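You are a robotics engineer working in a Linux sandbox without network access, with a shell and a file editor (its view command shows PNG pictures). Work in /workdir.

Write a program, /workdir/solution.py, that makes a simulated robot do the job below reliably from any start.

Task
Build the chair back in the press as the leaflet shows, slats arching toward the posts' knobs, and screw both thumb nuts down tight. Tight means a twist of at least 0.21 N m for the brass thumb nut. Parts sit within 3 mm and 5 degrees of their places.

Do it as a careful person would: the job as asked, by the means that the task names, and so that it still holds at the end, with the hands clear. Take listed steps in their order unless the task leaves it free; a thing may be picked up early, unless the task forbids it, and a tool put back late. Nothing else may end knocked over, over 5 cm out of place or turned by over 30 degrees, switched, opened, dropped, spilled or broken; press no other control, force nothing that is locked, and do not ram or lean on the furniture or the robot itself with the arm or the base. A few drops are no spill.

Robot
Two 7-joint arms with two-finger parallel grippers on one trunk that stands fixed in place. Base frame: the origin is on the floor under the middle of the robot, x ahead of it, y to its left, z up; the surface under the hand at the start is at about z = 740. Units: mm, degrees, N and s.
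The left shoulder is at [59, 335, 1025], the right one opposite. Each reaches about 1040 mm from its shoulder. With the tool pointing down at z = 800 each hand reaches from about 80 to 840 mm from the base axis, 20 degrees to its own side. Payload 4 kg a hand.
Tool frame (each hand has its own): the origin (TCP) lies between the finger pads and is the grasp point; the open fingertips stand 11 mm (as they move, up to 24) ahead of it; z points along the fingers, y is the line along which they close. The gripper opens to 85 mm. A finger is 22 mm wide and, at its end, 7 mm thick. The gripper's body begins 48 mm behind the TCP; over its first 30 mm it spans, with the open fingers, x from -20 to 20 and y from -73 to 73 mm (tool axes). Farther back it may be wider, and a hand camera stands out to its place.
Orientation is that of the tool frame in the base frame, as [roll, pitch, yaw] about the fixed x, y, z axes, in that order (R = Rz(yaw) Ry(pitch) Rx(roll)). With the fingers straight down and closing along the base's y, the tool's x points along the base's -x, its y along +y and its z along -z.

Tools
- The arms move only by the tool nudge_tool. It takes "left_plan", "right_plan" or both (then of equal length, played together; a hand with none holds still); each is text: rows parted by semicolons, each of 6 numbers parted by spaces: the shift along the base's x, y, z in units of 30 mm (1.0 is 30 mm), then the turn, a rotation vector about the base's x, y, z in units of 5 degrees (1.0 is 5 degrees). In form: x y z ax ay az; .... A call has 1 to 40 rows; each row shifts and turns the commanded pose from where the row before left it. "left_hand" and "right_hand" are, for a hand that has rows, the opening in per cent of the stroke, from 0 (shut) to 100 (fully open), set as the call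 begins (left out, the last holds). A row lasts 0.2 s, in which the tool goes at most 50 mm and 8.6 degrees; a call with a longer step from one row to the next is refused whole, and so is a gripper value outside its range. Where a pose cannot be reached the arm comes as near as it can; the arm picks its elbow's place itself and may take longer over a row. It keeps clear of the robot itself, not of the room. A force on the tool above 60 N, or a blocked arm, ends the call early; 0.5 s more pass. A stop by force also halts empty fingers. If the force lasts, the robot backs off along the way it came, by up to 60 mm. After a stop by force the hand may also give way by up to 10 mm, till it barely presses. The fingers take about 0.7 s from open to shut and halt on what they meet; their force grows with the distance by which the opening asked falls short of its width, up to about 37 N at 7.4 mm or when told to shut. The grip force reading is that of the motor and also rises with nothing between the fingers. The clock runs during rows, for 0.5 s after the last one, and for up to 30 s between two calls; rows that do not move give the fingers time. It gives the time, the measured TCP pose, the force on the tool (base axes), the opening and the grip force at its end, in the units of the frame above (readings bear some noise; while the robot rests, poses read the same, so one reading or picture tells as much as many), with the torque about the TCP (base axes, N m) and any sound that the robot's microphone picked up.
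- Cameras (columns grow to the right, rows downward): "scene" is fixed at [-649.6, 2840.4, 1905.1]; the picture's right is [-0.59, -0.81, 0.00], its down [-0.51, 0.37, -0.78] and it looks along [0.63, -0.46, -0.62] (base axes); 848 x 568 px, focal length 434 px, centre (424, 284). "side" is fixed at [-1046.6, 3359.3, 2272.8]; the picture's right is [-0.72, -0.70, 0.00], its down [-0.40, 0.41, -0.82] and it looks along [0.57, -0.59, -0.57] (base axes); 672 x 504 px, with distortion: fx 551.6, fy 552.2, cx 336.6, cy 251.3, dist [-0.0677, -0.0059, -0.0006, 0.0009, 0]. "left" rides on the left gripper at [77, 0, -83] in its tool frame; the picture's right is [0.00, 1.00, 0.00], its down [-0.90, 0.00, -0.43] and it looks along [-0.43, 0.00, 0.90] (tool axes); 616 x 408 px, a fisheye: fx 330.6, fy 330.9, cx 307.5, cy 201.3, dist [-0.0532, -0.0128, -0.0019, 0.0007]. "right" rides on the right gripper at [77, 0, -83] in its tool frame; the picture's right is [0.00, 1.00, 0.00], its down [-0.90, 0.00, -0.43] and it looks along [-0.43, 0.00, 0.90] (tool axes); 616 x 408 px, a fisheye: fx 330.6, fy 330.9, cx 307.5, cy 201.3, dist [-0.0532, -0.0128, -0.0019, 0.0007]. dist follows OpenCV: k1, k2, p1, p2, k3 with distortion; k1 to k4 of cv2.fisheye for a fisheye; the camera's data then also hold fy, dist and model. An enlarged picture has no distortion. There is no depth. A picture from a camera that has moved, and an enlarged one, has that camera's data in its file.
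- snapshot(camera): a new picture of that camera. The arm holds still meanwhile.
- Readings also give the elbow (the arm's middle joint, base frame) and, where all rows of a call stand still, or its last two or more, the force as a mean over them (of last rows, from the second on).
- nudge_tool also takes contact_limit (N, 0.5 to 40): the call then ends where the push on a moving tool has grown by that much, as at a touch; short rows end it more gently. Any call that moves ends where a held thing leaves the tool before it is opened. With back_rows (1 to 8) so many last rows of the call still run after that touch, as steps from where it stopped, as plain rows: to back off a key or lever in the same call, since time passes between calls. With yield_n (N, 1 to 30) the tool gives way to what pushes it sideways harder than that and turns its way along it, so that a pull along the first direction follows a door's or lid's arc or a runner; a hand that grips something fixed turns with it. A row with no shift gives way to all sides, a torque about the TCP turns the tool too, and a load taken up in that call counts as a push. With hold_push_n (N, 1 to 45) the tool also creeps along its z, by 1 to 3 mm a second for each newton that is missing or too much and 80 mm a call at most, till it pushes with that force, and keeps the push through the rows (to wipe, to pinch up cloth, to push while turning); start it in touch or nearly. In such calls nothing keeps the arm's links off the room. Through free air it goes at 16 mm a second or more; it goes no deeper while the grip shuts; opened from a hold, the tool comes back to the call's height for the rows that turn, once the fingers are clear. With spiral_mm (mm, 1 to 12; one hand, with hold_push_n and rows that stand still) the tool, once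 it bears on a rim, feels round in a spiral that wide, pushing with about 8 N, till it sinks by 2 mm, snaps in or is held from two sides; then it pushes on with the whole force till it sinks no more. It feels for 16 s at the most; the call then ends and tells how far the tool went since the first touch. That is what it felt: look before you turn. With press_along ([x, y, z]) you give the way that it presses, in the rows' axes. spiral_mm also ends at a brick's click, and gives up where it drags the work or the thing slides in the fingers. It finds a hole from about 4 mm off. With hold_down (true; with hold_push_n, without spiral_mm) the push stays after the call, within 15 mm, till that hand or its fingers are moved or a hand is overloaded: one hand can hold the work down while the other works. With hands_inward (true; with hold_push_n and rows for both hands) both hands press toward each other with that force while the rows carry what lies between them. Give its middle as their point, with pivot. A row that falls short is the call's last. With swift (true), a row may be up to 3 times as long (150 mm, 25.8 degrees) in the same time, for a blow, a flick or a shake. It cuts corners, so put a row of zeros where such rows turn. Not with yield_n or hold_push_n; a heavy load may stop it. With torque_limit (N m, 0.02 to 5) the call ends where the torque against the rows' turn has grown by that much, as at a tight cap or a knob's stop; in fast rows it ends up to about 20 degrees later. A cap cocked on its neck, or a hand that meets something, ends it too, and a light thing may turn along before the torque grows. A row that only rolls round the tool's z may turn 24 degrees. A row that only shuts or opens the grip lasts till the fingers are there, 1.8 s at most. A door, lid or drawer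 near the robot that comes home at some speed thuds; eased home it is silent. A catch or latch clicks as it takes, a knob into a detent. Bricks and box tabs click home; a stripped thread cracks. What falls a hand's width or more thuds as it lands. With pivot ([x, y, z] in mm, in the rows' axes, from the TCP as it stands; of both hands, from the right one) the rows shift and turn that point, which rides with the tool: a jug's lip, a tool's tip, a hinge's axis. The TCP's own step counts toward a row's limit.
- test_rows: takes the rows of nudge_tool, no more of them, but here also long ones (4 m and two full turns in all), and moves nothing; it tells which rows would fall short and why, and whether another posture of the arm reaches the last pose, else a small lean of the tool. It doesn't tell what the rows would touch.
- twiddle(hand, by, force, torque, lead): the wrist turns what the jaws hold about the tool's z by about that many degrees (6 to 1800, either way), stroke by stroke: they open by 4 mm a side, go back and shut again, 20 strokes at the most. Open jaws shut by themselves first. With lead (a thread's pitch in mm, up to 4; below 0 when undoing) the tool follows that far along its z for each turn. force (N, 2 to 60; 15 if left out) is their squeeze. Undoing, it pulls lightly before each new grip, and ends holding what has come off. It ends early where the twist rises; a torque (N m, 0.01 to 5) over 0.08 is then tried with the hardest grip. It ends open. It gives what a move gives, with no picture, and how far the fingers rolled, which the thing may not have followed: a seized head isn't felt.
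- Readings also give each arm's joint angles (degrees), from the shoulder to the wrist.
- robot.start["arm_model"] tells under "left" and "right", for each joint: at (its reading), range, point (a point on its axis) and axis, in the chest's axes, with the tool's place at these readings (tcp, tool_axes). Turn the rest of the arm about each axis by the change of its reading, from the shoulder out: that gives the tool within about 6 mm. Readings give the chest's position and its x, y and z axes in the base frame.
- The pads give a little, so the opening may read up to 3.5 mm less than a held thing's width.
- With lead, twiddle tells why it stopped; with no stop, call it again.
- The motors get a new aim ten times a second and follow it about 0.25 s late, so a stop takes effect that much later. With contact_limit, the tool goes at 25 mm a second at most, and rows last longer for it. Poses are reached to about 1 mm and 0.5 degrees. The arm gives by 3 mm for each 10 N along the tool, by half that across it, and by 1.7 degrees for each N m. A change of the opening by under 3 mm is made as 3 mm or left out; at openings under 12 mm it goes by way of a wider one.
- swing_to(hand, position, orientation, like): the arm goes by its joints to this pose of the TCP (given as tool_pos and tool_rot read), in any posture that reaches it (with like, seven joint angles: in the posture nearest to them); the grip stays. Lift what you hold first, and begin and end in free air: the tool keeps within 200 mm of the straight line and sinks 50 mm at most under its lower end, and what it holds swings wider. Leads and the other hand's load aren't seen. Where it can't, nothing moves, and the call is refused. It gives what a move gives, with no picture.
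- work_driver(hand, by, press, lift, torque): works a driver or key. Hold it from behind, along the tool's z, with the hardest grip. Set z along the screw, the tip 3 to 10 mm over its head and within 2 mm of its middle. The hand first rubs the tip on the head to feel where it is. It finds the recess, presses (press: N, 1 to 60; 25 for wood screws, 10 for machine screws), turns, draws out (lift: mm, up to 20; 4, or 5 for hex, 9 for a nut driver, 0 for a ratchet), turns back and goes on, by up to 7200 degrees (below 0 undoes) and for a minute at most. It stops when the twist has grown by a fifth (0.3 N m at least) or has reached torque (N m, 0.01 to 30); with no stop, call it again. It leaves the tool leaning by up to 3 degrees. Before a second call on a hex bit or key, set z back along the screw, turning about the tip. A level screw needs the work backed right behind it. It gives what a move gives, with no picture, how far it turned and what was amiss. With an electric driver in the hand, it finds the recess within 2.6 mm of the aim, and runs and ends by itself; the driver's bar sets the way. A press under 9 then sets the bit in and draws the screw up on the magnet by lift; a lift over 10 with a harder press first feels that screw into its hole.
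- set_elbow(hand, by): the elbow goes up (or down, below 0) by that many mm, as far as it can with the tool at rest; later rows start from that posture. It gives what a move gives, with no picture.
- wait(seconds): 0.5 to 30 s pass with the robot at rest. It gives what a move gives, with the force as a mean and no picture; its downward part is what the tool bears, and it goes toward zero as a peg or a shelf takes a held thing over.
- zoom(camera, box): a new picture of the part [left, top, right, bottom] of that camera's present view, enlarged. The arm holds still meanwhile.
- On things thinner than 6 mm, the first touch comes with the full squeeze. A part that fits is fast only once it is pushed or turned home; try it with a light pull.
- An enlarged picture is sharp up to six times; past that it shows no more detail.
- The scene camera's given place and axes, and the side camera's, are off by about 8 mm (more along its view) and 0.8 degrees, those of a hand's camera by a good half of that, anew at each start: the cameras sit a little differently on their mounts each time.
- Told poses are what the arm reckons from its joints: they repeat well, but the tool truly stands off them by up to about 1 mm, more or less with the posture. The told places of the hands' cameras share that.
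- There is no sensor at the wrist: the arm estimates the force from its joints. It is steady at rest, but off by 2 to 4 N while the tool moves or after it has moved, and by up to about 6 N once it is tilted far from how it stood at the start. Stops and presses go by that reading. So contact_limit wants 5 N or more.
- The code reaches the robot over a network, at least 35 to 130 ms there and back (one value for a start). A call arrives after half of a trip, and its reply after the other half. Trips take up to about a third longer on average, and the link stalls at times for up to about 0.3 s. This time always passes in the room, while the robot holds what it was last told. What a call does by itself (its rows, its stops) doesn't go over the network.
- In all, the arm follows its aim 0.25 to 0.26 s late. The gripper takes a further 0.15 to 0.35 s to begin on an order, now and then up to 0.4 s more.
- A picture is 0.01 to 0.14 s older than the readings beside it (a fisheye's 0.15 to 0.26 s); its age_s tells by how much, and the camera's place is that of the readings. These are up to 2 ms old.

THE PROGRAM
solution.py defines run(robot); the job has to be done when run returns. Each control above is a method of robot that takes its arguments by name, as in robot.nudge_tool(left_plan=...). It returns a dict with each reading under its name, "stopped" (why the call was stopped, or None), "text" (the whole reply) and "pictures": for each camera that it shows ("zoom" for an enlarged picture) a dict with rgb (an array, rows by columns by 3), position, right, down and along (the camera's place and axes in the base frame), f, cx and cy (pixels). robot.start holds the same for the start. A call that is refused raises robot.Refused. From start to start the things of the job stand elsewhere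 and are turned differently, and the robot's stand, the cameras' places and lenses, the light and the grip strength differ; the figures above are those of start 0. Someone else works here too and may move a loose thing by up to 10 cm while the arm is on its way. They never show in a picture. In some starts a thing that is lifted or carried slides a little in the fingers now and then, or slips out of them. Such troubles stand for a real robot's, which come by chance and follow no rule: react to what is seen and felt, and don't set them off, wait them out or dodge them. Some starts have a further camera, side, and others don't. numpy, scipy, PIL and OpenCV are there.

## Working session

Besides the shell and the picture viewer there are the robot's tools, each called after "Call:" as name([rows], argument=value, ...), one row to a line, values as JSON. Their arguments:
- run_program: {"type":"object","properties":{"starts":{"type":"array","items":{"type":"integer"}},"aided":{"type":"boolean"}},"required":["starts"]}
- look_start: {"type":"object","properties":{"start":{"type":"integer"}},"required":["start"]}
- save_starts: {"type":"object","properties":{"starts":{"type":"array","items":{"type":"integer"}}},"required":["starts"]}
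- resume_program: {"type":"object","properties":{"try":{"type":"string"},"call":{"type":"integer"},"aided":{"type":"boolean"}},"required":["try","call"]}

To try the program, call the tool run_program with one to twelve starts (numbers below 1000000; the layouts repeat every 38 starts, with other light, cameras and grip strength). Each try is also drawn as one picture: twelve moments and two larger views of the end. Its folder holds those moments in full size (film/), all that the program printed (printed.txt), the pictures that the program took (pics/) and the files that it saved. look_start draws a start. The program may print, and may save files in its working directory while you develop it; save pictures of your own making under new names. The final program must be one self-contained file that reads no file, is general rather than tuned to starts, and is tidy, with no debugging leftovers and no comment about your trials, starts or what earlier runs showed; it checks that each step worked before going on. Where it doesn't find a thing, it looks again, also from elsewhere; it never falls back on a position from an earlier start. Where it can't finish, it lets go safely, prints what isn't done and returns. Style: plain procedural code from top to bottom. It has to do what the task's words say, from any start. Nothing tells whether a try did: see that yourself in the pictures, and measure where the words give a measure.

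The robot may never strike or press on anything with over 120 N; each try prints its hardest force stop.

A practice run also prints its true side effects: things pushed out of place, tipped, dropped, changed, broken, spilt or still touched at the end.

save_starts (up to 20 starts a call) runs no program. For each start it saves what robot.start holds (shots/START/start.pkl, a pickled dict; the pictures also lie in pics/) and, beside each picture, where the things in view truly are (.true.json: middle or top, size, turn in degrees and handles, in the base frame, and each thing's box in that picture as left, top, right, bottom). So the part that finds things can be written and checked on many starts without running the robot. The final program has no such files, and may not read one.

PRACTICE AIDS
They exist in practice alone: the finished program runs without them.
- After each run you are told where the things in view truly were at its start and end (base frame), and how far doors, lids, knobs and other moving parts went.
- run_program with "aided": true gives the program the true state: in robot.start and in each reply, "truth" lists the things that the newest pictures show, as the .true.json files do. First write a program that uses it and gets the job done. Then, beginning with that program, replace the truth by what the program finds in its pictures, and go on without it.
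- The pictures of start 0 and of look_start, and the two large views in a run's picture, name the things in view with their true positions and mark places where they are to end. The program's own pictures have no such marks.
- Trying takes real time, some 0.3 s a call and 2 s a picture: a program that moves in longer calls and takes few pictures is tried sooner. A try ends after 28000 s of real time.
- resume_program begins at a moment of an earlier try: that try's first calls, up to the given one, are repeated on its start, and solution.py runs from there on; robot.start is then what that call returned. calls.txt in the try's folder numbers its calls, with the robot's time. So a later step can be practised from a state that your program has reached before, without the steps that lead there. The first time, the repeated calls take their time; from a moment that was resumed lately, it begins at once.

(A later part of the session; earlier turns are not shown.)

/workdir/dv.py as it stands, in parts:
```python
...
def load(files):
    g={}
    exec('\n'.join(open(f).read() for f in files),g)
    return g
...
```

View /workdir/v/a.png

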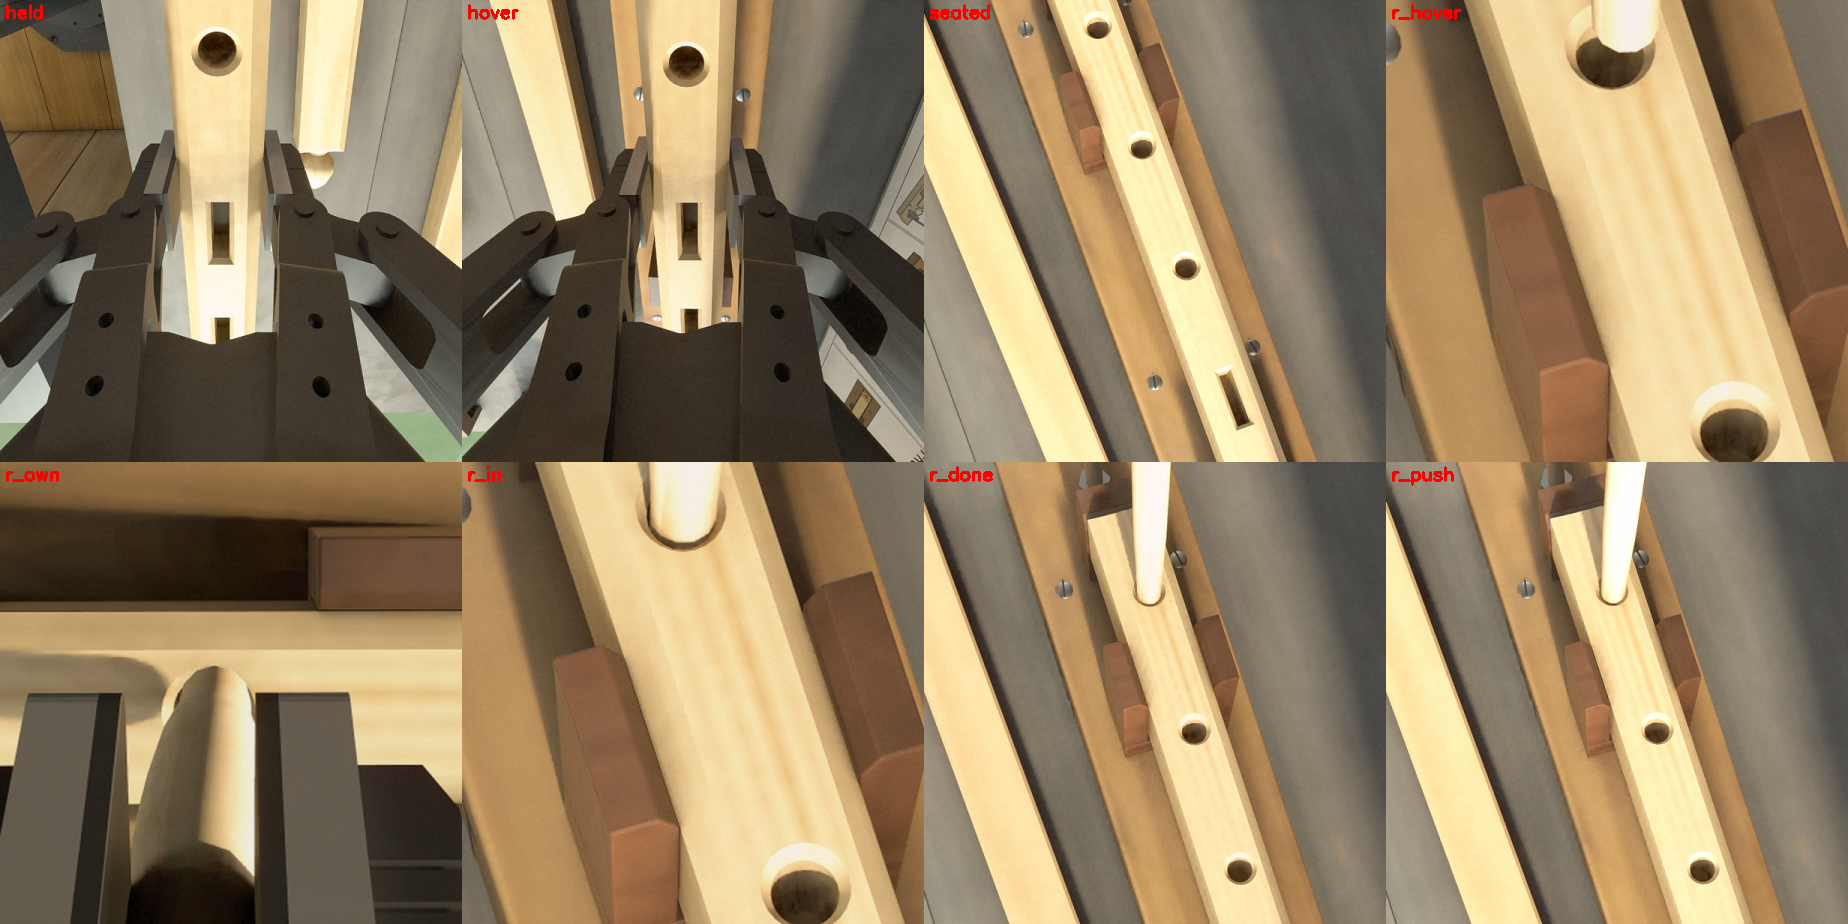

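```bash
cd /workdir; ls; ls src runs; cat src/a_geom.py; cat src/c_fit.py
```

```text
devlib.py
dimfit.py
dv.py
exp.py
geo1.py
geo2.py
geo3.py
ik1.py
mm.py
mont.py
pics
runs
shots
solution.py
src
start0
t1.py
v
vis.py
runs:
003_start0
004_start0
005_start0
006_start0
007_start0

src:
a_geom.py
c_fit.py
import itertools

import cv2
import numpy as np
from scipy.ndimage import gaussian_filter1d
from scipy.spatial import ConvexHull
from scipy.spatial.transform import Rotation

# ---------------------------------------------------------------- poses (4x4, mm and degrees)

UP = np.array([0.0, 0.0, 1.0])


def frame(at=(0, 0, 0), turn=(0, 0, 0)):
    pose = np.eye(4)
    pose[:3, :3] = Rotation.from_rotvec(np.radians(turn)).as_matrix()
    pose[:3, 3] = at
    return pose


def shift(x=0.0, y=0.0, z=0.0):
    return frame((x, y, z))


def turn(x=0.0, y=0.0, z=0.0):
    return frame(turn=(x, y, z))


def inv(pose):
    return np.linalg.inv(pose)


def apply(pose, points):
    return np.asarray(points, float) @ pose[:3, :3].T + pose[:3, 3]


def nudged(pose, step):
    """The pose shifted by step[:3] and turned about its origin by step[3:], both in base axes."""
    out = turn(*step[3:]) @ pose
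    out[:3, 3] = pose[:3, 3] + step[:3]
    return out


def gap(start, end):
    """The step that takes one pose to another."""
    spin = Rotation.from_matrix(end[:3, :3] @ start[:3, :3].T).as_rotvec(degrees=True)
    return np.r_[end[:3, 3] - start[:3, 3], spin]


def size(vector):
    return float(np.linalg.norm(vector))


def unit(vectors):
    vectors = np.asarray(vectors, float)
    return vectors / np.maximum(np.linalg.norm(vectors, axis=-1, keepdims=True), 1e-9)


def yaw_of(pose):
    return float(np.degrees(np.arctan2(pose[1, 0], pose[0, 0])))


def tilt_of(pose):
    return float(np.degrees(np.arccos(np.clip(pose[2, 2], -1, 1))))


def aim(at, heading, pitch):
    """A tool pose whose fingers point `pitch` off straight down toward `heading`, camera on top."""
    return frame(at) @ turn(z=heading) @ turn(y=-pitch) @ turn(x=180)


# ---------------------------------------------------------------- shapes of the parts


def box(x0, x1, y0, y1, z0, z1):
    return np.array(list(itertools.product((x0, x1), (y0, y1), (z0, z1))), float)


def ring(radius, z, x=0.0, y=0.0, sides=24):
    angle = np.arange(sides) * 2 * np.pi / sides
    return np.c_[x + radius * np.cos(angle), y + radius * np.sin(angle), np.full(sides, z)]


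def lathe(profile, x=0.0, y=0.0, sides=24):
    return np.vstack([ring(radius, z, x, y, sides) for radius, z in profile])


def rectangle(half_x, half_y, z, x=0.0, y=0.0):
    return np.array([[x + a * half_x, y + b * half_y, z] for a, b in ((1, 1), (-1, 1), (-1, -1), (1, -1))])


def shape(solids, marks=(), spacing=2.0):
    """A part made of convex solids (point sets) and marks (closed lines on upward faces).

    Its edges are kept as sample points, each with the edge's direction and the normals of the two
    faces that meet there."""
    planes, edges = [], []
    for points in solids:
        hull = ConvexHull(points)
        planes.append(np.unique(hull.equations.round(6), axis=0))
        for face, (corners, neighbours) in enumerate(zip(hull.simplices, hull.neighbors)):
            for k, other in enumerate(neighbours):
                one, two = hull.equations[face, :3], hull.equations[other, :3]
                if other > face and one @ two < 0.99995:
                    edges.append((points[corners[k - 1]], points[corners[k - 2]], one, two, one @ two < 0.88))
    for line in marks:
        edges += [(a, b, UP, UP, True) for a, b in zip(line, np.roll(line, 1, axis=0))]
    rows = []
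    for a, b, one, two, sharp in edges:
        length = size(b - a)
        count = int(np.clip(round(length / spacing), 1, 12 + length / spacing / 3))
        rows += [np.r_[a + (b - a) * (k + 0.5) / count, (b - a) / length, one, two, sharp] for k in range(count)]
    rows = np.array(rows)
    return {"solids": solids, "planes": planes, "points": rows[:, :3], "along": rows[:, 3:6],
            "one": rows[:, 6:9], "two": rows[:, 9:12], "sharp": rows[:, 12] > 0}
# ---------------------------------------------------------------- fitting shapes to pictures

MOUNT_ERROR = {"left": np.zeros(6), "right": np.zeros(6)}


def camera_of(shot, error=None):
    """The true pose of the camera that took a picture: x to the right, y down, z along its view."""
    error = MOUNT_ERROR[shot["hand"]] if error is None else error
    return shot["told"] @ frame(error[:3], error[3:])


def project(shot, points, error=None):
    local = apply(inv(camera_of(shot, error)), points)
    if shot.get("model") != "fisheye":
        return local[..., :2] / np.maximum(local[..., 2:], 1.0) * shot["f"] + (shot["cx"], shot["cy"])
    radius = np.maximum(np.hypot(local[..., 0], local[..., 1]), 1e-9)
    angle = np.minimum(np.arctan2(radius, local[..., 2]), 1.5)
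    bent = angle * np.polyval(np.r_[shot["dist"][::-1], 1.0], angle ** 2)
    return local[..., :2] * (bent / radius)[..., None] * (shot["f"], shot["fy"]) + (shot["cx"], shot["cy"])


def hidden(points, eye, things):
    """Which of the points cannot be seen from the eye for the things (shape, pose) in between."""
    out = np.zeros(len(points), bool)
    starts = points + 3.0 * unit(eye - points)
    for part, pose in things:
        back = inv(pose)
        start, end = apply(back, starts), apply(back, eye)
        for planes in part["planes"]:
            near = start @ planes[:, :3].T + planes[:, 3] + 0.05
            far = end @ planes[:, :3].T + planes[:, 3] + 0.05
            cross = near / np.where(np.abs(near - far) < 1e-9, 1e-9, near - far)
            enter = np.where(near > 0, np.where(far > 0, 2.0, cross), 0.0).max(axis=1)
            leave = np.where((near <= 0) & (far > 0), cross, 1.0).min(axis=1)
            out |= enter < leave
    return out


def visible_edges(part, pose, shot, others):
    """Indices of the part's edge samples that should show in the picture."""
    eye = camera_of(shot)[:3, 3]
    view = unit(apply(inv(pose), eye) - part["points"])
    one, two = (view * part["one"]).sum(axis=1), (view * part["two"]).sum(axis=1)
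    outline = (one > 0) != (two > 0)
    crease = part["sharp"] & (np.minimum(one, two) > 0.12)
    index = np.flatnonzero((outline | crease) & (np.abs((view * part["along"]).sum(axis=1)) < 0.995))
    points = apply(pose, part["points"][index])
    pixels = project(shot, points)
    inside = ((pixels > 3) & (pixels < np.array(shot["rgb"].shape[1::-1]) - 4)).all(axis=1)
    inside &= apply(inv(camera_of(shot)), points)[:, 2] > 20
    index, points = index[inside], points[inside]
    return index[~hidden(points, eye, [(part, pose)] + list(others) + shot["blocks"])]


def edge_profiles(part, pose, shot, others, reach):
    """How much the picture looks like an edge at offsets (mm) across each visible edge sample."""
    index = visible_edges(part, pose, shot, others)
    if len(index) < 3:
        return None
    points = apply(pose, part["points"][index])
    pixels = project(shot, points)
    along = unit(project(shot, points + 0.3 * part["along"][index] @ pose[:3, :3].T) - pixels)
    across = along[:, ::-1] * (1, -1)
    ray = points - camera_of(shot)[:3, 3]
    aside = unit(np.cross(ray, part["along"][index] @ pose[:3, :3].T))
    scale = np.abs(((project(shot, points + aside) - pixels) * across).sum(axis=1))
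    pitch = max(0.7 / np.median(scale), reach / 60)
    offsets = np.arange(-np.ceil(reach / pitch) - 4, np.ceil(reach / pitch) + 5) * pitch
    line = pixels[:, None] + across[:, None] * (offsets[None] * scale[:, None])[..., None]
    colour = 0.0
    for slide in (-1.2, -0.6, 0.0, 0.6, 1.2):
        spot = (line + along[:, None] * np.maximum(1.0, 0.5 * scale)[:, None, None] * slide).astype(np.float32)
        colour = colour + cv2.remap(shot["tone"], spot[..., 0], spot[..., 1], cv2.INTER_LINEAR,
                                    borderMode=cv2.BORDER_REPLICATE) / 5
    slope = np.linalg.norm(gaussian_filter1d(colour, 1.2, axis=1, order=1), axis=2)
    peak = (slope[:, 1:-1] > slope[:, :-2]) & (slope[:, 1:-1] >= slope[:, 2:])
    rows, columns = np.nonzero(peak)
    before, here, after = (slope[rows, columns + k] for k in range(3))
    where = offsets[columns + 1] + pitch * 0.5 * (before - after) / (before - 2 * here + after)
    strength = here ** 2 / (here ** 2 + 0.03 ** 2)
    keep = strength > 0.05
    return {"shot": shot, "local": part["points"][index], "pixels": pixels, "across": across / scale[:, None],
            "rows": rows[keep], "where": where[keep], "strength": strength[keep], "pitch": pitch}


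def offsets_of(profile, pose, error=None):
    """How far (mm) each sample would move across its edge with the part at this pose."""
    moved = project(profile["shot"], apply(pose, profile["local"]), error) - profile["pixels"]
    return (moved * profile["across"]).sum(axis=1)


def pull_of(profile, offsets, width):
    """For each sample, the way to the best edge near its offset and how much that edge counts."""
    away = profile["where"] - offsets[profile["rows"]]
    weight = profile["strength"] * np.exp(-0.5 * (away / max(width, 0.8 * profile["pitch"])) ** 2)
    order = np.argsort(weight)
    way, best = np.zeros(len(offsets)), np.zeros(len(offsets))
    way[profile["rows"][order]], best[profile["rows"][order]] = away[order], weight[order]
    return way, best


def scan(profiles, slopes, steps, width):
    """The edge support at each of many small steps of the pose."""
    support = np.zeros(len(steps))
    for profile, slope in zip(profiles, slopes):
        cell = max(width, profile["pitch"]) / 2
        half = int(np.abs(profile["where"]).max(initial=1.0) / cell) + 6
        table = np.zeros((len(slope), 2 * half + 1), np.float32)
        for k in range(-4, 5):
            column = np.round(profile["where"] / cell).astype(int) + k
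            value = profile["strength"] * np.exp(-0.125 * (column - profile["where"] / cell) ** 2)
            np.maximum.at(table, (profile["rows"], column + half), value)
        some = np.arange(0, len(slope), 1 + len(slope) // 400)
        column = np.clip(np.round(slope[some] @ steps.T / cell).astype(int) + half, 0, 2 * half)
        support += table[some[:, None], column].sum(axis=0) * len(slope) / len(some)
    return support


def fit(part, pose, shots, free, others=(), scanned=3):
    """Fit a part's pose to pictures; gives the pose and the share of its edges that were found.

    `free` holds the ways in which the pose may be off: rows of shift and turn in base axes, each
    as long as the largest error expected. The first `scanned` of them are searched through."""
    free = np.array(free, float)
    total, found = np.zeros(len(free)), 0.0
    for width in (None, 0.6, 0.35, 0.2):
        reach = 2.5
        if width is None:
            corners = np.vstack(part["solids"])
            spans = np.array([np.linalg.norm(apply(nudged(pose, way), corners) - apply(pose, corners), axis=1).max()
                              for way in free[:scanned]])
            reach = max(reach, size(spans))
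        profiles = [p for p in (edge_profiles(part, pose, shot, others, reach) for shot in shots) if p]
        if not profiles:
            return pose, 0.0
        slopes = [np.array([offsets_of(p, nudged(pose, 0.01 * way)) * 100 for way in free]).T for p in profiles]
        step = np.zeros(len(free))
        if width is None:
            width = max(0.5, float(spans.prod() / 1200) ** (1 / scanned))
            axes = [np.linspace(-1, 1, 2 * int(np.ceil(span / width)) + 1) for span in spans]
            steps = np.zeros((int(np.prod([len(a) for a in axes])), len(free)))
            steps[:, :scanned] = np.array(np.meshgrid(*axes)).reshape(scanned, -1).T
            support = scan(profiles, slopes, steps, width)
            step = steps[np.argmax(support * (1 - 0.03 * (steps ** 2).sum(axis=1)))]
        for _ in range(6):
            pulls = [pull_of(p, slope @ step, width) for p, slope in zip(profiles, slopes)]
            way, weight = np.hstack([w for w, _ in pulls]), np.hstack([w for _, w in pulls])
            slope = np.vstack(slopes)
            step = step + np.linalg.solve(slope.T @ (slope * weight[:, None]) + 2 * np.eye(len(free)),
                                          slope.T @ (way * weight) - 2 * (total + step))
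        pose, total, found = nudged(pose, step @ free), total + step, float(weight.mean())
    return pose, found


def as_shot(picture, hand, blocks=()):
    shot = dict(picture, hand=hand, blocks=list(blocks), told=np.eye(4))
    axes = np.array([picture["right"], picture["down"], picture["along"]], float).T
    shot["told"][:3, :3] = Rotation.from_matrix(axes).as_matrix()
    shot["told"][:3, 3] = picture["position"]
    shot["tone"] = np.log(cv2.GaussianBlur(picture["rgb"].astype(np.float32), (0, 0), 0.6) + 25.0)
    return shot
```

```bash
cd /workdir; cat devlib.py; cat exp.py; cat ik1.py; cat vis.py; cat mm.py; cat dv.py
```

```text
import numpy as np, cv2, pickle, json
from scipy.spatial.transform import Rotation as Rot

def Rof(rpy): return Rot.from_euler('xyz', rpy, degrees=True).as_matrix()
def rx(a): return Rot.from_euler('x', a, degrees=True).as_matrix()
def ry(a): return Rot.from_euler('y', a, degrees=True).as_matrix()
def rz(a): return Rot.from_euler('z', a, degrees=True).as_matrix()
D = np.diag([-1., 1, -1])
CAMP = np.array([77., 0, -83])
CAMR = np.array([[0,1,0],[-0.9027,0,-0.4302],[-0.4302,0,0.9027]])
class S: pass
def init(robot):
    S.robot = robot; S.r = robot.start; S.k = 0
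def brief(r, h):
    print('  ', h, r['clock'], r[h+'_tool_pos'], r[h+'_tool_rot'], 'F', r[h+'_force'], 'T', r[h+'_ft_torque'], 'w', r[h+'_gripper_width'], r[h+'_grasp_force'], 'J', r[h+'_joint angles'], r['stopped'])
def pose(h): return np.array(S.r[h+'_tool_pos']), Rof(S.r[h+'_tool_rot'])
def go(h, p, R, step=40, **kw):
    p0, R0 = pose(h)
    d = np.array(p)-p0; w = Rot.from_matrix(R@R0.T).as_rotvec(degrees=True)
    n = int(max(1, np.ceil(np.linalg.norm(d)/step), np.ceil(np.linalg.norm(w)/8)))
    row = ' '.join('%.4f'%v for v in list(d/n/30)+list(w/n/5))
    S.r = S.robot.nudge_tool(**{h+'_plan': ';'.join([row]*n)}, **kw)
    brief(S.r, h)
def fish(h, P):
    p, R = pose(h)
    c = CAMR @ (R.T @ (np.array(P, float)-p) - CAMP)
    r = np.hypot(c[0], c[1]); t = np.arctan2(r, c[2])
    td = t*(1-0.0532*t**2-0.0128*t**4-0.0019*t**6+0.0007*t**8)
    return 307.5+330.6*td*c[0]/max(r,1e-9), 201.3+330.9*td*c[1]/max(r,1e-9), np.linalg.norm(c)
def zoom(h, P, size, name):
    u, v, d = fish(h, P)
    s = max(330*size/d/2, 30)
    box = [int(max(0,u-s)), int(max(0,v-s)), int(min(615,u+s)), int(min(407,v+s))]
    try:
        r = S.robot.zoom(camera=h, box=box)
    except S.robot.Refused as e:
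        print('refused', name, box, e); return
    p = r['pictures']['zoom']
    p['tool'] = pose(h); p['truth'] = r.get('truth')
    pickle.dump(p, open(name+'.pkl','wb'))
    print(name, box, r['text'], p['f'], p['cx'], p['cy'], p['rgb'].shape)
    return p
def snap(h, name):
    r = S.robot.snapshot(camera=h)
    p = r['pictures'][h]
    p['tool'] = pose(h); p['truth'] = r.get('truth')
    pickle.dump(p, open(name+'.pkl','wb'))
    return p
def aim(az, pitch, roll=0):
    return rz(az) @ ry(-pitch) @ np.diag([1., -1, -1]) @ rz(roll)
def rpy(R): return [float(v) for v in Rot.from_matrix(R).as_euler('xyz', degrees=True)]
def swing(h, p, R, like=None):
    kw = {} if like is None else {'like': like}
    try:
        S.r = S.robot.swing_to(hand=h, position=[float(v) for v in p], orientation=rpy(R), **kw)
        brief(S.r, h)
    except S.robot.Refused as e:
        print('swing refused', e)
def eye(h, c, R, **kw):
    go(h, np.array(c, float) - R @ CAMP, R, **kw)
def grip(h, w, n=5):
    S.r = S.robot.nudge_tool(**{h+'_plan': ';'.join(['0 0 0 0 0 0']*n), h+'_hand': w})
    brief(S.r, h)
def fine(h, p, R, **kw):
    go(h, p, R, **kw)
    for _ in range(2):
        p0, R0 = pose(h)
        if np.linalg.norm(p0-p) < .25 and np.linalg.norm(Rot.from_matrix(R@R0.T).as_rotvec(degrees=True)) < .15: break
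        go(h, p, R)
def rel(h, d, n=1, w=(0,0,0), **kw):
    row = ' '.join('%.4f'%v for v in list(np.array(d)/n/30)+list(np.array(w)/n/5))
    S.r = S.robot.nudge_tool(**{h+'_plan': ';'.join([row]*n)}, **kw)
    brief(S.r, h); extra()
def extra():
    for l in S.r['text'].split('\n'):
        if not l.startswith(('left_','right_','clock','chest','left joints','right joints','stops so')): print('      >', l)
def tr(*names):
    for t in S.r.get('truth') or []:
        if any(n in t['name'] for n in names): print('      T', t)
def run(robot):
    init(robot)
    swing('left', [480, 330, 1100], aim(0,20), like=[0,0,0,90,0,60,0])
    swing('right', [361, -34, 1000], aim(88.16,0), like=[30,20,0,100,0,60,-60])
    go('right',[360.8,-34,800],aim(88.16,0),right_hand=55)
    fine('right',[360.8,-34,767],aim(88.16,0))
    grip('right',0,6)
    go('right',[360.8,-34,850],aim(88.16,0))
    zoom('right',[361,-74,840],150,'held')
    fine('right',[603.05,2.4,830],aim(90,0))
    zoom('right',[603,-70,800],200,'hover')
    rel('right',[0,0,-40],8,contact_limit=8)
    grip('right',55,4)
    go('right',[603.05,2.4,900],aim(90,0))
    go('right',[500,-100,950],aim(60,40))
    zoom('right',[603,100,790],200,'seated'); tr('post')
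    go('right',[570,-130,900],aim(75,50))
    # first rung
    go('left',[450,454,930],aim(0,25),left_hand=35)
    fine('left',[450,454,885],aim(0,25))
    grip('left',0,5)
    go('left',[450,454,935],aim(0,25))
    go('left',[450,454,1040],aim(0,25))
    go('left',[500,170,1040],aim(0,25))
    go('left',[603,169.4,1000],aim(0,25))
    fine('left',[603,169.4,885+47+4],aim(0,25))
    zoom('right',[603,169,800],50,'r_hover'); zoom('left',[603,169,800],60,'r_own')
    for k in range(6):
        rel('left',[0,0,-4],2,contact_limit=10)
        if S.r['stopped']: break
    zoom('right',[603,169,800],50,'r_in')
    rel('left',[0,0,-3],2); rel('left',[0,0,0],3); rel('left',[0,0,-3],2); rel('left',[0,0,0],3); rel('left',[0,0,5],2)
    grip('left',35,4)
    go('left',[590,169.4,980],aim(0,25))
    zoom('right',[603,169,850],170,'r_done'); tr('rung')
    # push its top sideways
    grip('left',0,4)
    go('left',[575,169.4,980],aim(0,25)); go('left',[575,169.4,925],aim(0,25))
    for k in range(8): rel('left',[1.5,0,0],1); 
    zoom('right',[603,169,850],170,'r_push'); tr('rung')
    rel('left',[-15,0,0],1)
    zoom('right',[603,169,850],170,'r_after'); tr('rung')
from dv import *
g=load(['src/a_geom.py']); globals().update(g)
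import re,ast
st=pickle.load(open('shots/0/start.pkl','rb')); AM=st['arm_model']
def fk(h,q):
    m=AM[h]; T=shift(0,0,1024.8); pts=[];axs=[]
    for a,a0,p,ax in zip(q,m['at'],m['point'],m['axis']):
        pts.append(apply(T,p)); axs.append(T[:3,:3]@ax)
        T=T@frame(p,np.array(ax)*(a-a0))@frame(-np.array(p))
    E=frame(m['tcp']); E[:3,:3]=Rotation.from_matrix(np.array(m['tool_axes']).T).as_matrix()
    return T@E,np.array(pts),np.array(axs)
def jac(T,pts,axs): return np.vstack([np.cross(axs,T[:3,3]-pts).T*np.pi/180,axs.T])
def track(h,q,B,W):
    A=fk(h,q)[0]; d=gap(A,B); n=int(max(size(d[:3])/10,size(d[3:])/2))+1; q=np.array(q,float)
    for k in range(n):
        G=nudged(A,d*(k+1)/n)
        for it in range(3):
            T,p,a=fk(h,q); J=jac(T,p,a)*W; q=q+W*np.linalg.pinv(J)@gap(T,G) if 0 else q+W*(np.linalg.pinv(J)@gap(T,G))
    return q
np.set_printoptions(precision=0,suppress=True,linewidth=170)
if __name__=='__main__':
  for f in sorted(glob.glob('runs/00[456]*/printed.txt')):
    last={}
    for l in open(f):
        m=re.match(r'\s+(left|right) \S+ (\[.*?\]) (\[.*?\]) F.* J (\[.*?\]) (.*)',l)
        if not m: continue
        h=m[1]; p,r,q=[np.array(ast.literal_eval(m[k])) for k in (2,3,4)]
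        T,pts,_=fk(h,q)
        if h in last and np.abs(q-last[h]).max()>8:
            qp=track(h,last[h],T,np.ones(7))
            print(h,'fkerr %.1f'%size(T[:3,3]-p),'q',q,'err',qp-q,'elbow',pts[3],fk(h,qp)[1][3])
        last[h]=q
import numpy as np, cv2, pickle, json, glob
def proj(p, P):
    P=np.asarray(P,float)
    M=np.array([p['right'],p['down'],p['along']])
    c=(P-p['position'])@M.T
    if p.get('model')=='fisheye':
        r=np.hypot(c[...,0],c[...,1]); t=np.arctan2(r,c[...,2]); k=p['dist']
        td=t*(1+k[0]*t**2+k[1]*t**4+k[2]*t**6+k[3]*t**8); s=td/np.maximum(r,1e-9)
        return np.stack([p['cx']+p['f']*s*c[...,0],p['cy']+p['fy']*s*c[...,1]],-1)
    return np.stack([p['cx']+p['f']*c[...,0]/c[...,2],p['cy']+p['f']*c[...,1]/c[...,2]],-1)
def ortho(p,x0,x1,y0,y1,z,res,grid=None):
    # rows: x descending, cols: y descending (as the robot sees it)
    xs=np.arange(x1,x0,-res); ys=np.arange(y1,y0,-res)
    X,Y=np.meshgrid(xs,ys,indexing='ij')
    uv=proj(p,np.stack([X,Y,np.full_like(X,z)],-1)).astype(np.float32)
    im=cv2.remap(np.ascontiguousarray(p['rgb']),uv[...,0],uv[...,1],cv2.INTER_CUBIC)
    if grid:
        for x in np.arange(np.ceil(x0/grid)*grid,x1,grid):
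            r=int(round((x1-x)/res)); im[r:r+1,::4]=(255,0,0); cv2.putText(im,'%d'%x,(0,r),0,.4,(255,255,0),1)
        for y in np.arange(np.ceil(y0/grid)*grid,y1,grid):
            c=int(round((y1-y)/res)); im[::4,c:c+1]=(255,0,0); cv2.putText(im,'%d'%y,(c,10),0,.4,(255,255,0),1)
    return im
def truth(i):
    th={}
    for f in glob.glob(f'/workdir/shots/{i}/pics/*.true.json'):
        for t in json.load(open(f))['things']: th[(t['name'],tuple(t['centre']))]=t
    return [th[k] for k in sorted(th)]
import sys,pickle,cv2,numpy as np,glob,os
# usage: mm.py run cols scale names...
d=glob.glob(f'runs/{int(sys.argv[1]):03d}_*')[0] if sys.argv[1].isdigit() else sys.argv[1]
cols=int(sys.argv[2]); sc=float(sys.argv[3]); ims=[]
for n in sys.argv[4:]:
    fs=sorted(glob.glob(f'{d}/{n}.pkl'))
    if fs: L=[(os.path.basename(f)[:-4],pickle.load(open(f,'rb'))['rgb'][...,::-1]) for f in fs]
    else: L=[(os.path.basename(f)[:-4],cv2.imread(f)) for f in sorted(glob.glob(f'{d}/pics/{n}*.png')+glob.glob(f'{d}/{n}.png')+glob.glob(f'{d}/{n}.jpg'))]
    for nm,a in L:
        a=np.ascontiguousarray(a[::-1,::-1] if os.environ.get("R") else a)
        g=float(os.environ.get('G',1)); a=(255*(a/255.)**g).astype(np.uint8)
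        c=np.zeros((616,616,3),np.uint8); s=616/max(a.shape[:2]); a=cv2.resize(a,None,fx=s,fy=s) if s!=1 else a
        c[:a.shape[0],:a.shape[1]]=a[:616,:616]
        c=cv2.resize(c,None,fx=sc,fy=sc,interpolation=cv2.INTER_AREA if sc<1 else cv2.INTER_CUBIC)
        cv2.putText(c,nm,(5,18),0,.6,(0,0,255),2); ims.append(c)
while len(ims)%cols: ims.append(ims[0]*0)
cv2.imwrite('v/a.png',np.vstack([np.hstack(ims[i:i+cols]) for i in range(0,len(ims),cols)]))
import pickle,glob,sys,os
def load(files):
    g={}
    exec('\n'.join(open(f).read() for f in files),g)
    return g
def draw(g,shot,things,sc=1,others=(),gam=.8):
    import numpy as np,cv2
    im=(255*(shot['rgb'][...,::-1]/255.)**gam).astype(np.uint8)
    im=cv2.resize(im,None,fx=sc,fy=sc,interpolation=cv2.INTER_CUBIC)
    for k,(part,pose) in enumerate(things):
        idx=g['visible_edges'](part,pose,shot,[t for j,t in enumerate(things) if j!=k]+list(others))
        uv=(g['project'](shot,g['apply'](pose,part['points'][idx]))+.5)*sc-.5
        for u in uv: cv2.circle(im,(int(u[0]*16),int(u[1]*16)),int(12*max(1,sc*.6)),(255,0,0) if k%2==0 else (0,200,0),-1,cv2.LINE_AA,4)
    return im
def sheet(ims,cols,name='v/a.png',sc=1):
    import numpy as np,cv2
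    h=max(i.shape[0] for i in ims); w=max(i.shape[1] for i in ims)
    ims=[np.pad(i,((0,h-i.shape[0]),(0,w-i.shape[1]),(0,0))) for i in ims]
    while len(ims)%cols: ims.append(ims[0]*0)
    m=np.vstack([np.hstack(ims[i:i+cols]) for i in range(0,len(ims),cols)])
    if sc!=1: m=cv2.resize(m,None,fx=sc,fy=sc,interpolation=cv2.INTER_AREA)
    cv2.imwrite(name,m)
```

```bash
cd /workdir; cat geo1.py; cat geo2.py; cat geo3.py; cat dimfit.py; python3 -c "
import json
d=json.load(open('shots/0/pics/000_right.true.json')) if __import__('os').path.exists('shots/0/pics/000_right.true.json') else None
print(d)
"; ls shots/0 shots/0/*
```

```text
from dv import *
g=load(['src/a_geom.py','src/c_fit.py']); globals().update(g)
def press(d):
    S=[box(-d['bw'],d['bw'],-d['bl'],d['bl'],0,d['bh'])]
    h=d['bh']
    for y in (d['c0'],d['c1']):
        S.append(box(-d['cw'],d['cw'],y-d['cl'],y+d['cl'],h,d['cf']))
        for s in (1,-1):
            S.append(np.array([[s*x,yy,z] for yy in (y-d['cl'],y+d['cl']) for x,z in ((d['cg'],d['cf']),(d['cw'],d['cf']),(d['cw'],d['ch']),(d['cg']+d['cc'],d['ch']),(d['cg'],d['ch']-d['cc']))]))
    for y,s in ((d['s0'],-1),(d['s1'],1)):
        S.append(np.array([[x,y+s*t,z] for x in (-d['sw'],d['sw']) for t,z in ((0,h),(d['st'],h),(d['st'],d['sh']),(d['sc'],d['sh']),(0,d['sh']-d['sc']))]))
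    for y in (-d['r'],d['r']):
        S.append(lathe([(4,h+5),(4,d['rh']-1.2),(2.8,d['rh'])],0,y))
    return shape(S)
d=dict(bw=40,bl=270,bh=20,c0=-114,c1=130,cw=25.5,cl=14,cf=26,cg=14.5,ch=50,cc=3,s0=-217,s1=199,sw=15,st=13,sh=50,sc=3,r=240,rh=258)
L=lambda r,n: as_shot(pickle.load(open(f'runs/00{r}_start0/{n}.pkl','rb')),'right')
shots=[L(4,n) for n in ['pr0','pr1','wash','pr2','pr3']]+[L(5,'P%02d'%k) for k in [0,1,2,3,4,5,8,9,10,11,12,13]]+[as_shot(pickle.load(open('runs/003_start0/p01_zoom.pkl','rb')),'right')]
if __name__=='__main__':
    P=press(d); T=shift(600,10,740); ims=[]
    for s in shots:
        T1,q=fit(P,T,[s],[[8,0,0,0,0,0],[0,8,0,0,0,0],[0,0,6,0,0,0]]); print(T1[:3,3].round(1),round(q,2)); ims.append(draw(g,s,[(P,T1)]))
    sheet([ims[k] for k in (0,3,9,10,11,12,13,16,17)],3)
from dimfit import *
import geo1
d=dict(geo1.d,bh=18,cf=24,ch=51,sh=49,rh=250,bw=39.5)
shots=[L(4,n) for n in ['pr0','pr1','wash','pr2','pr3']]+[L(5,'P%02d'%k) for k in [0,1,2,3,4,5,8,9,10,11,12,13]]+[L(3,'p01_zoom')]
poses=[shift(603,11,740)]
dimfit(geo1.press,d,poses,[(s,0) for s in shots],[],[3,3,2,2],True,pose_sig=(5,5,.01,.001,.001,1),shot_sig=.2)
ss=dimfit(geo1.press,d,poses,[(s,0) for s in shots],list(d),[2,1.5,1,1,.7,.5,.4,.3,.3],True,pose_sig=(5,5,.01,.001,.001,1))
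P=geo1.press(d)
sheet([draw(g,ss[k],[(P,poses[0])]) for k in (2,7,10,13,16,17)],3)
from dimfit import *
MOUNT_ERROR['right']=np.array([2.49,3.76,0.32,0.27,-0.19,-0.01])
def post(d):
    w=d['w'];c=d['c'];e=d['e']
    body=np.array([[x+s*dx,a*y,b*z] for x,s in ((d['x0'],1),(d['x1'],-1)) for dx,y,z in ((0,w,w-d['cz']),(e,w-c,w)) for a in (1,-1) for b in (1,-1)])
    kn=lathe([(d['k0'],d['kx0']),(d['k1'],d['kx1']),(d['k2'],d['kx2']),(d['k3'],d['kx3']),(d['k4'],d['kx4'])])[:,[2,1,0]]
    marks=[]
    for k in range(3):
        marks+=[ring(d['hr'],w-d['hc'],d['h%d'%k]),ring(d['hr']+d['hc2'],w,d['h%d'%k]),rectangle(d['sl'],d['sw'],w-d['hc'],d['s%d'%k]),rectangle(d['sl']+d['sc'],d['sw']+d['sc'],w,d['s%d'%k])]
    return shape([body,kn],marks,1.5)
d=dict(w=14,c=5,cz=4,e=3.5,x0=-207,x1=175,k0=6,kx0=179,k1=10.5,kx1=185,k2=11.5,kx2=191,k3=8,kx3=200,k4=2.5,kx4=207,hr=5,hc=1.4,hc2=1.4,sl=13,sw=3.3,sc=1.3,h0=-167,h1=-108,h2=-49,s0=17,s1=80,s2=141)
shots=[L(4,'po%d'%k) for k in range(4)]
poses=[shift(361,-34,754)@turn(z=-92)]
dimfit(post,d,poses,[(s,0) for s in shots],['h0','h1','h2','s0','s1','s2','x1'],[3,3,2,2],pose_sig=(2,2,.01,.001,.001,1),shot_sig=.1,verbose=False)
ss=dimfit(post,d,poses,[(s,0) for s in shots],[k for k in d if k not in('w',)],[1,.7,.5,.4,.3,.2],pose_sig=(2,.3,.01,.001,.001,1),shot_sig=.2)
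ims=[draw(g,s,[(post(d),poses[0])])[s0:s0+250] for s,s0 in zip(ss,(60,190,200,200))]
def slat(d):
    t=d['t']; S=[]
    zs=np.linspace(-1,1,13)
    S.append(np.array([[x,y,z*d['b']] for z in zs for y in (-t,t) for x in (-d['w'],d['w']+d['a']*np.cos(z*np.pi/2)**1*(1-d['p']*.1)+d['p']*.1*d['a']*(1-z*z))]))
    for s in (1,-1):
        S.append(np.vstack([rectangle(d['w'],t,s*d['b']),rectangle(d['w'],t,s*(69-d['c'])),rectangle(d['w']-d['c'],t-d['c'],s*69)]))
    return shape(S,(),1.5)
ds=dict(t=3,w=12.8,a=12.4,b=53,c=.8,p=0.)
sh=[L(5,'rk%d'%k) for k in range(5)]
ps=[shift(451,388,818)@turn(z=-90)]
s2=dimfit(slat,ds,ps,[(s,0) for s in sh[:3]],list(ds),[2,2,1,.7,.5,.4,.3,.2],pose_sig=(.5,2,.01,.1,.1,1),shot_sig=.05)
def rung(d):
    pr=[(d['r0']-d['c'],69),(d['r0'],69-d['c']),(d['r0']+.01,d['b']),(d['r1'],35),(d['r2'],15),(d['r3'],0)]
    return shape([lathe(pr+[(r,-z) for r,z in pr[:-1]])],(),1.5)
dr=dict(r0=4.8,c=.8,b=55,r1=5.7,r2=6.35,r3=6.5)
pr=[shift(450,454,818)]
s3=dimfit(rung,dr,pr,[(s,0) for s in (sh[0],sh[3],sh[4])],list(dr),[2,2,1,.7,.5,.4,.3,.2],pose_sig=(.5,2,.01,.1,.1,.01),shot_sig=.05)
rack=(shape([box(-80,80,-62.5,62.5,0,22)]),shift(505,421,740))
ims2=[draw(g,s,[(slat(ds),ps[0]),(rung(dr),pr[0]),rack]) for s in s2+s3[1:]]
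sheet([np.vstack([ims[0],ims[1]])]+ims2,3)
from dv import *
g=load(['src/a_geom.py','src/c_fit.py']); globals().update(g)
from scipy.spatial import cKDTree
def key(P): return np.c_[P['points'],np.abs(P['along'])*3,(P['one']+P['two'])*3]
def dimfit(build,d,poses,shots,names,widths,mount=False,pose_sig=(5,5,5,.02,.02,1),shot_sig=.4,others=(),verbose=True):
    # poses: list of instances; shots: list of (shot, instance)
    nd=len(names); npz=len(poses); ns=len(shots); N=nd+6*npz+6+6*ns
    sig=np.r_[np.full(nd,3.),np.tile(pose_sig,npz),([4,4,4,.5,.5,.5] if mount else [1e-4]*6),np.tile([shot_sig]*3+[shot_sig/8]*3,ns)]
    serr=np.zeros((ns,6))
    for w in widths:
        P=build(d); dP=[]
        for n in names:
            Q=build(dict(d,**{n:d[n]+.02})); dist,j=cKDTree(key(Q)).query(key(P)); v=(Q['points'][j]-P['points']); v-= (v*P['along']).sum(1)[:,None]*P['along']; v/=.02; v[np.linalg.norm(v,axis=1)>3]=0; dP.append(v)
        tree=cKDTree(P['points']); data=[]
        for k,(s,i) in enumerate(shots):
            s=dict(s,told=nudged(s['told'],serr[k])); T=poses[i]
            p=edge_profiles(P,T,s,others,max(2.5,3*w))
            if p is None: continue
            idx=visible_edges(P,T,s,others); J=np.zeros((len(idx),N)); e0=MOUNT_ERROR[s['hand']]
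            for a in range(nd): J[:,a]=offsets_of(dict(p,local=p['local']+dP[a][idx]*.01),T)*100
            for a in range(6):
                e=np.eye(6)[a]*.01
                J[:,nd+6*i+a]=offsets_of(p,nudged(T,e))*100
                J[:,nd+6*npz+a]=offsets_of(p,T,e0+e)*100
                J[:,nd+6*npz+6+6*k+a]=offsets_of(dict(p,shot=dict(s,told=nudged(s['told'],e))),T)*100
            data.append((p,J))
        x=np.zeros(N); x0=np.r_[np.zeros(nd+6*npz),MOUNT_ERROR[shots[0][0]['hand']]*mount,serr.ravel()]
        for it in range(8):
            H=np.diag(1/sig**2); b=-(x+x0)/sig**2; qs=[]
            for p,J in data:
                way,wt=pull_of(p,J@x,w); H=H+J.T@(J*wt[:,None]); b=b+J.T@(way*wt); qs.append(wt.mean())
            x+=np.linalg.solve(H,b)
        for a,n in enumerate(names): d[n]+=x[a]
        for i in range(npz): poses[i]=nudged(poses[i],x[nd+6*i:nd+6*i+6])
        MOUNT_ERROR[shots[0][0]['hand']]+=x[nd+6*npz:nd+6*npz+6]; serr+=x[-6*ns:].reshape(ns,6)
    np.set_printoptions(precision=2,suppress=True,linewidth=170)
    if verbose:
        print({k:round(float(v),2) for k,v in d.items()}); print('mount',MOUNT_ERROR[shots[0][0]['hand']]); print('q',np.array(qs))
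        for T in poses: print(gap(np.eye(4),T))
        print('shot err',np.abs(serr).max(0))
    return [dict(s,told=nudged(s['told'],serr[k])) for k,(s,i) in enumerate(shots)]
L=lambda r,n,h='right': as_shot(pickle.load(open(glob.glob(f'runs/{r:03d}_*/{n}.pkl')[0],'rb')),h)
{'time_s': 0.0, 'things': [{'name': 'ash chair post', 'centre': [361.0, -34.0, 754.0], 'size': [414.0, 28.0, 28.0], 'yaw': -92.0, 'tilt': 0, 'foot_top_z': [740.0, 768.0], 'box': [230, 97, 487, 131]}, {'name': 'ash chair post', 'centre': [419.0, 93.0, 754.0], 'size': [414.0, 28.0, 28.0], 'yaw': -89.0, 'tilt': 180, 'foot_top_z': [740.0, 768.0], 'box': [313, 133, 535, 165]}, {'name': 'short oak rung', 'centre': [450.0, 454.0, 818.0], 'size': [13.0, 13.0, 138.0], 'yaw': -90.0, 'tilt': 0, 'foot_top_z': [749.0, 887.0], 'box': [572, 173, 608, 202]}, {'name': 'short oak rung', 'centre': [505.0, 454.0, 818.0], 'size': [13.0, 13.0, 138.0], 'yaw': -90.0, 'tilt': 0, 'foot_top_z': [749.0, 887.0], 'box': [566, 196, 601, 231]}, {'name': 'short oak rung', 'centre': [560.0, 454.0, 818.0], 'size': [13.0, 13.0, 138.0], 'yaw': -90.0, 'tilt': 0, 'foot_top_z': [749.0, 887.0], 'box': [558, 216, 594, 256]}, {'name': 'arched cherry slat', 'centre': [451.0, 382.0, 818.0], 'size': [38.0, 6.0, 138.0], 'yaw': -90.0, 'tilt': 0, 'foot_top_z': [749.0, 887.0], 'box': [552, 172, 595, 201]}, {'name': 'arched cherry slat', 'centre': [506.0, 382.0, 818.0], 'size': [38.0, 6.0, 138.0], 'yaw': -90.0, 'tilt': 0, 'foot_top_z': [749.0, 887.0], 'box': [546, 197, 588, 231]}, {'name': 'arched cherry slat', 'centre': [561.0, 382.0, 818.0], 'size': [38.0, 6.0, 138.0], 'yaw': -90.0, 'tilt': 0, 'foot_top_z': [749.0, 887.0], 'box': [537, 218, 580, 259]}, {'name': 'walnut saddle block', 'centre': [436.0, -351.0, 752.0], 'size': [28.0, 50.0, 24.0], 'yaw':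 -29.0, 'tilt': 0, 'foot_top_z': [740.0, 764.0], 'box': [155, 142, 191, 174]}, {'name': 'walnut saddle block', 'centre': [341.0, -377.0, 752.0], 'size': [28.0, 50.0, 24.0], 'yaw': -174.0, 'tilt': 0, 'foot_top_z': [740.0, 764.0], 'box': [135, 92, 172, 117]}, {'name': 'press bar', 'centre': [521.0, 27.0, 750.0], 'size': [520.0, 30.0, 20.0], 'yaw': -88.0, 'tilt': 0, 'foot_top_z': [740.0, 760.0], 'box': [242, 187, 519, 219]}, {'name': 'steel washer', 'centre': [621.0, -319.0, 756.0], 'size': [24.0, 24.0, 3.0], 'yaw': -107.0, 'tilt': 0, 'foot_top_z': [755.0, 758.0], 'box': [198, 246, 210, 258]}, {'name': 'steel washer', 'centre': [601.0, -386.0, 756.0], 'size': [24.0, 24.0, 3.0], 'yaw': -107.0, 'tilt': 0, 'foot_top_z': [755.0, 758.0], 'box': [165, 235, 177, 248]}, {'name': 'brass thumb nut', 'centre': [357.0, -292.0, 747.0], 'size': [32.0, 32.0, 15.0], 'yaw': -87.0, 'tilt': 0, 'foot_top_z': [740.0, 755.0], 'box': [190, 98, 212, 121]}, {'name': 'brass thumb nut', 'centre': [414.0, -417.0, 747.0], 'size': [32.0, 32.0, 15.0], 'yaw': -67.0, 'tilt': 0, 'foot_top_z': [740.0, 755.0], 'box': [130, 137, 149, 157]}]}
shots/0/start.pkl

shots/0:
pics
start.pkl

shots/0/pics:
000_left.json
000_left.png
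000_left.true.json
000_right.json
000_right.png
000_right.true.json
000_scene.json
000_scene.png
000_scene.true.json
000_side.json
000_side.png
000_side.true.json
```

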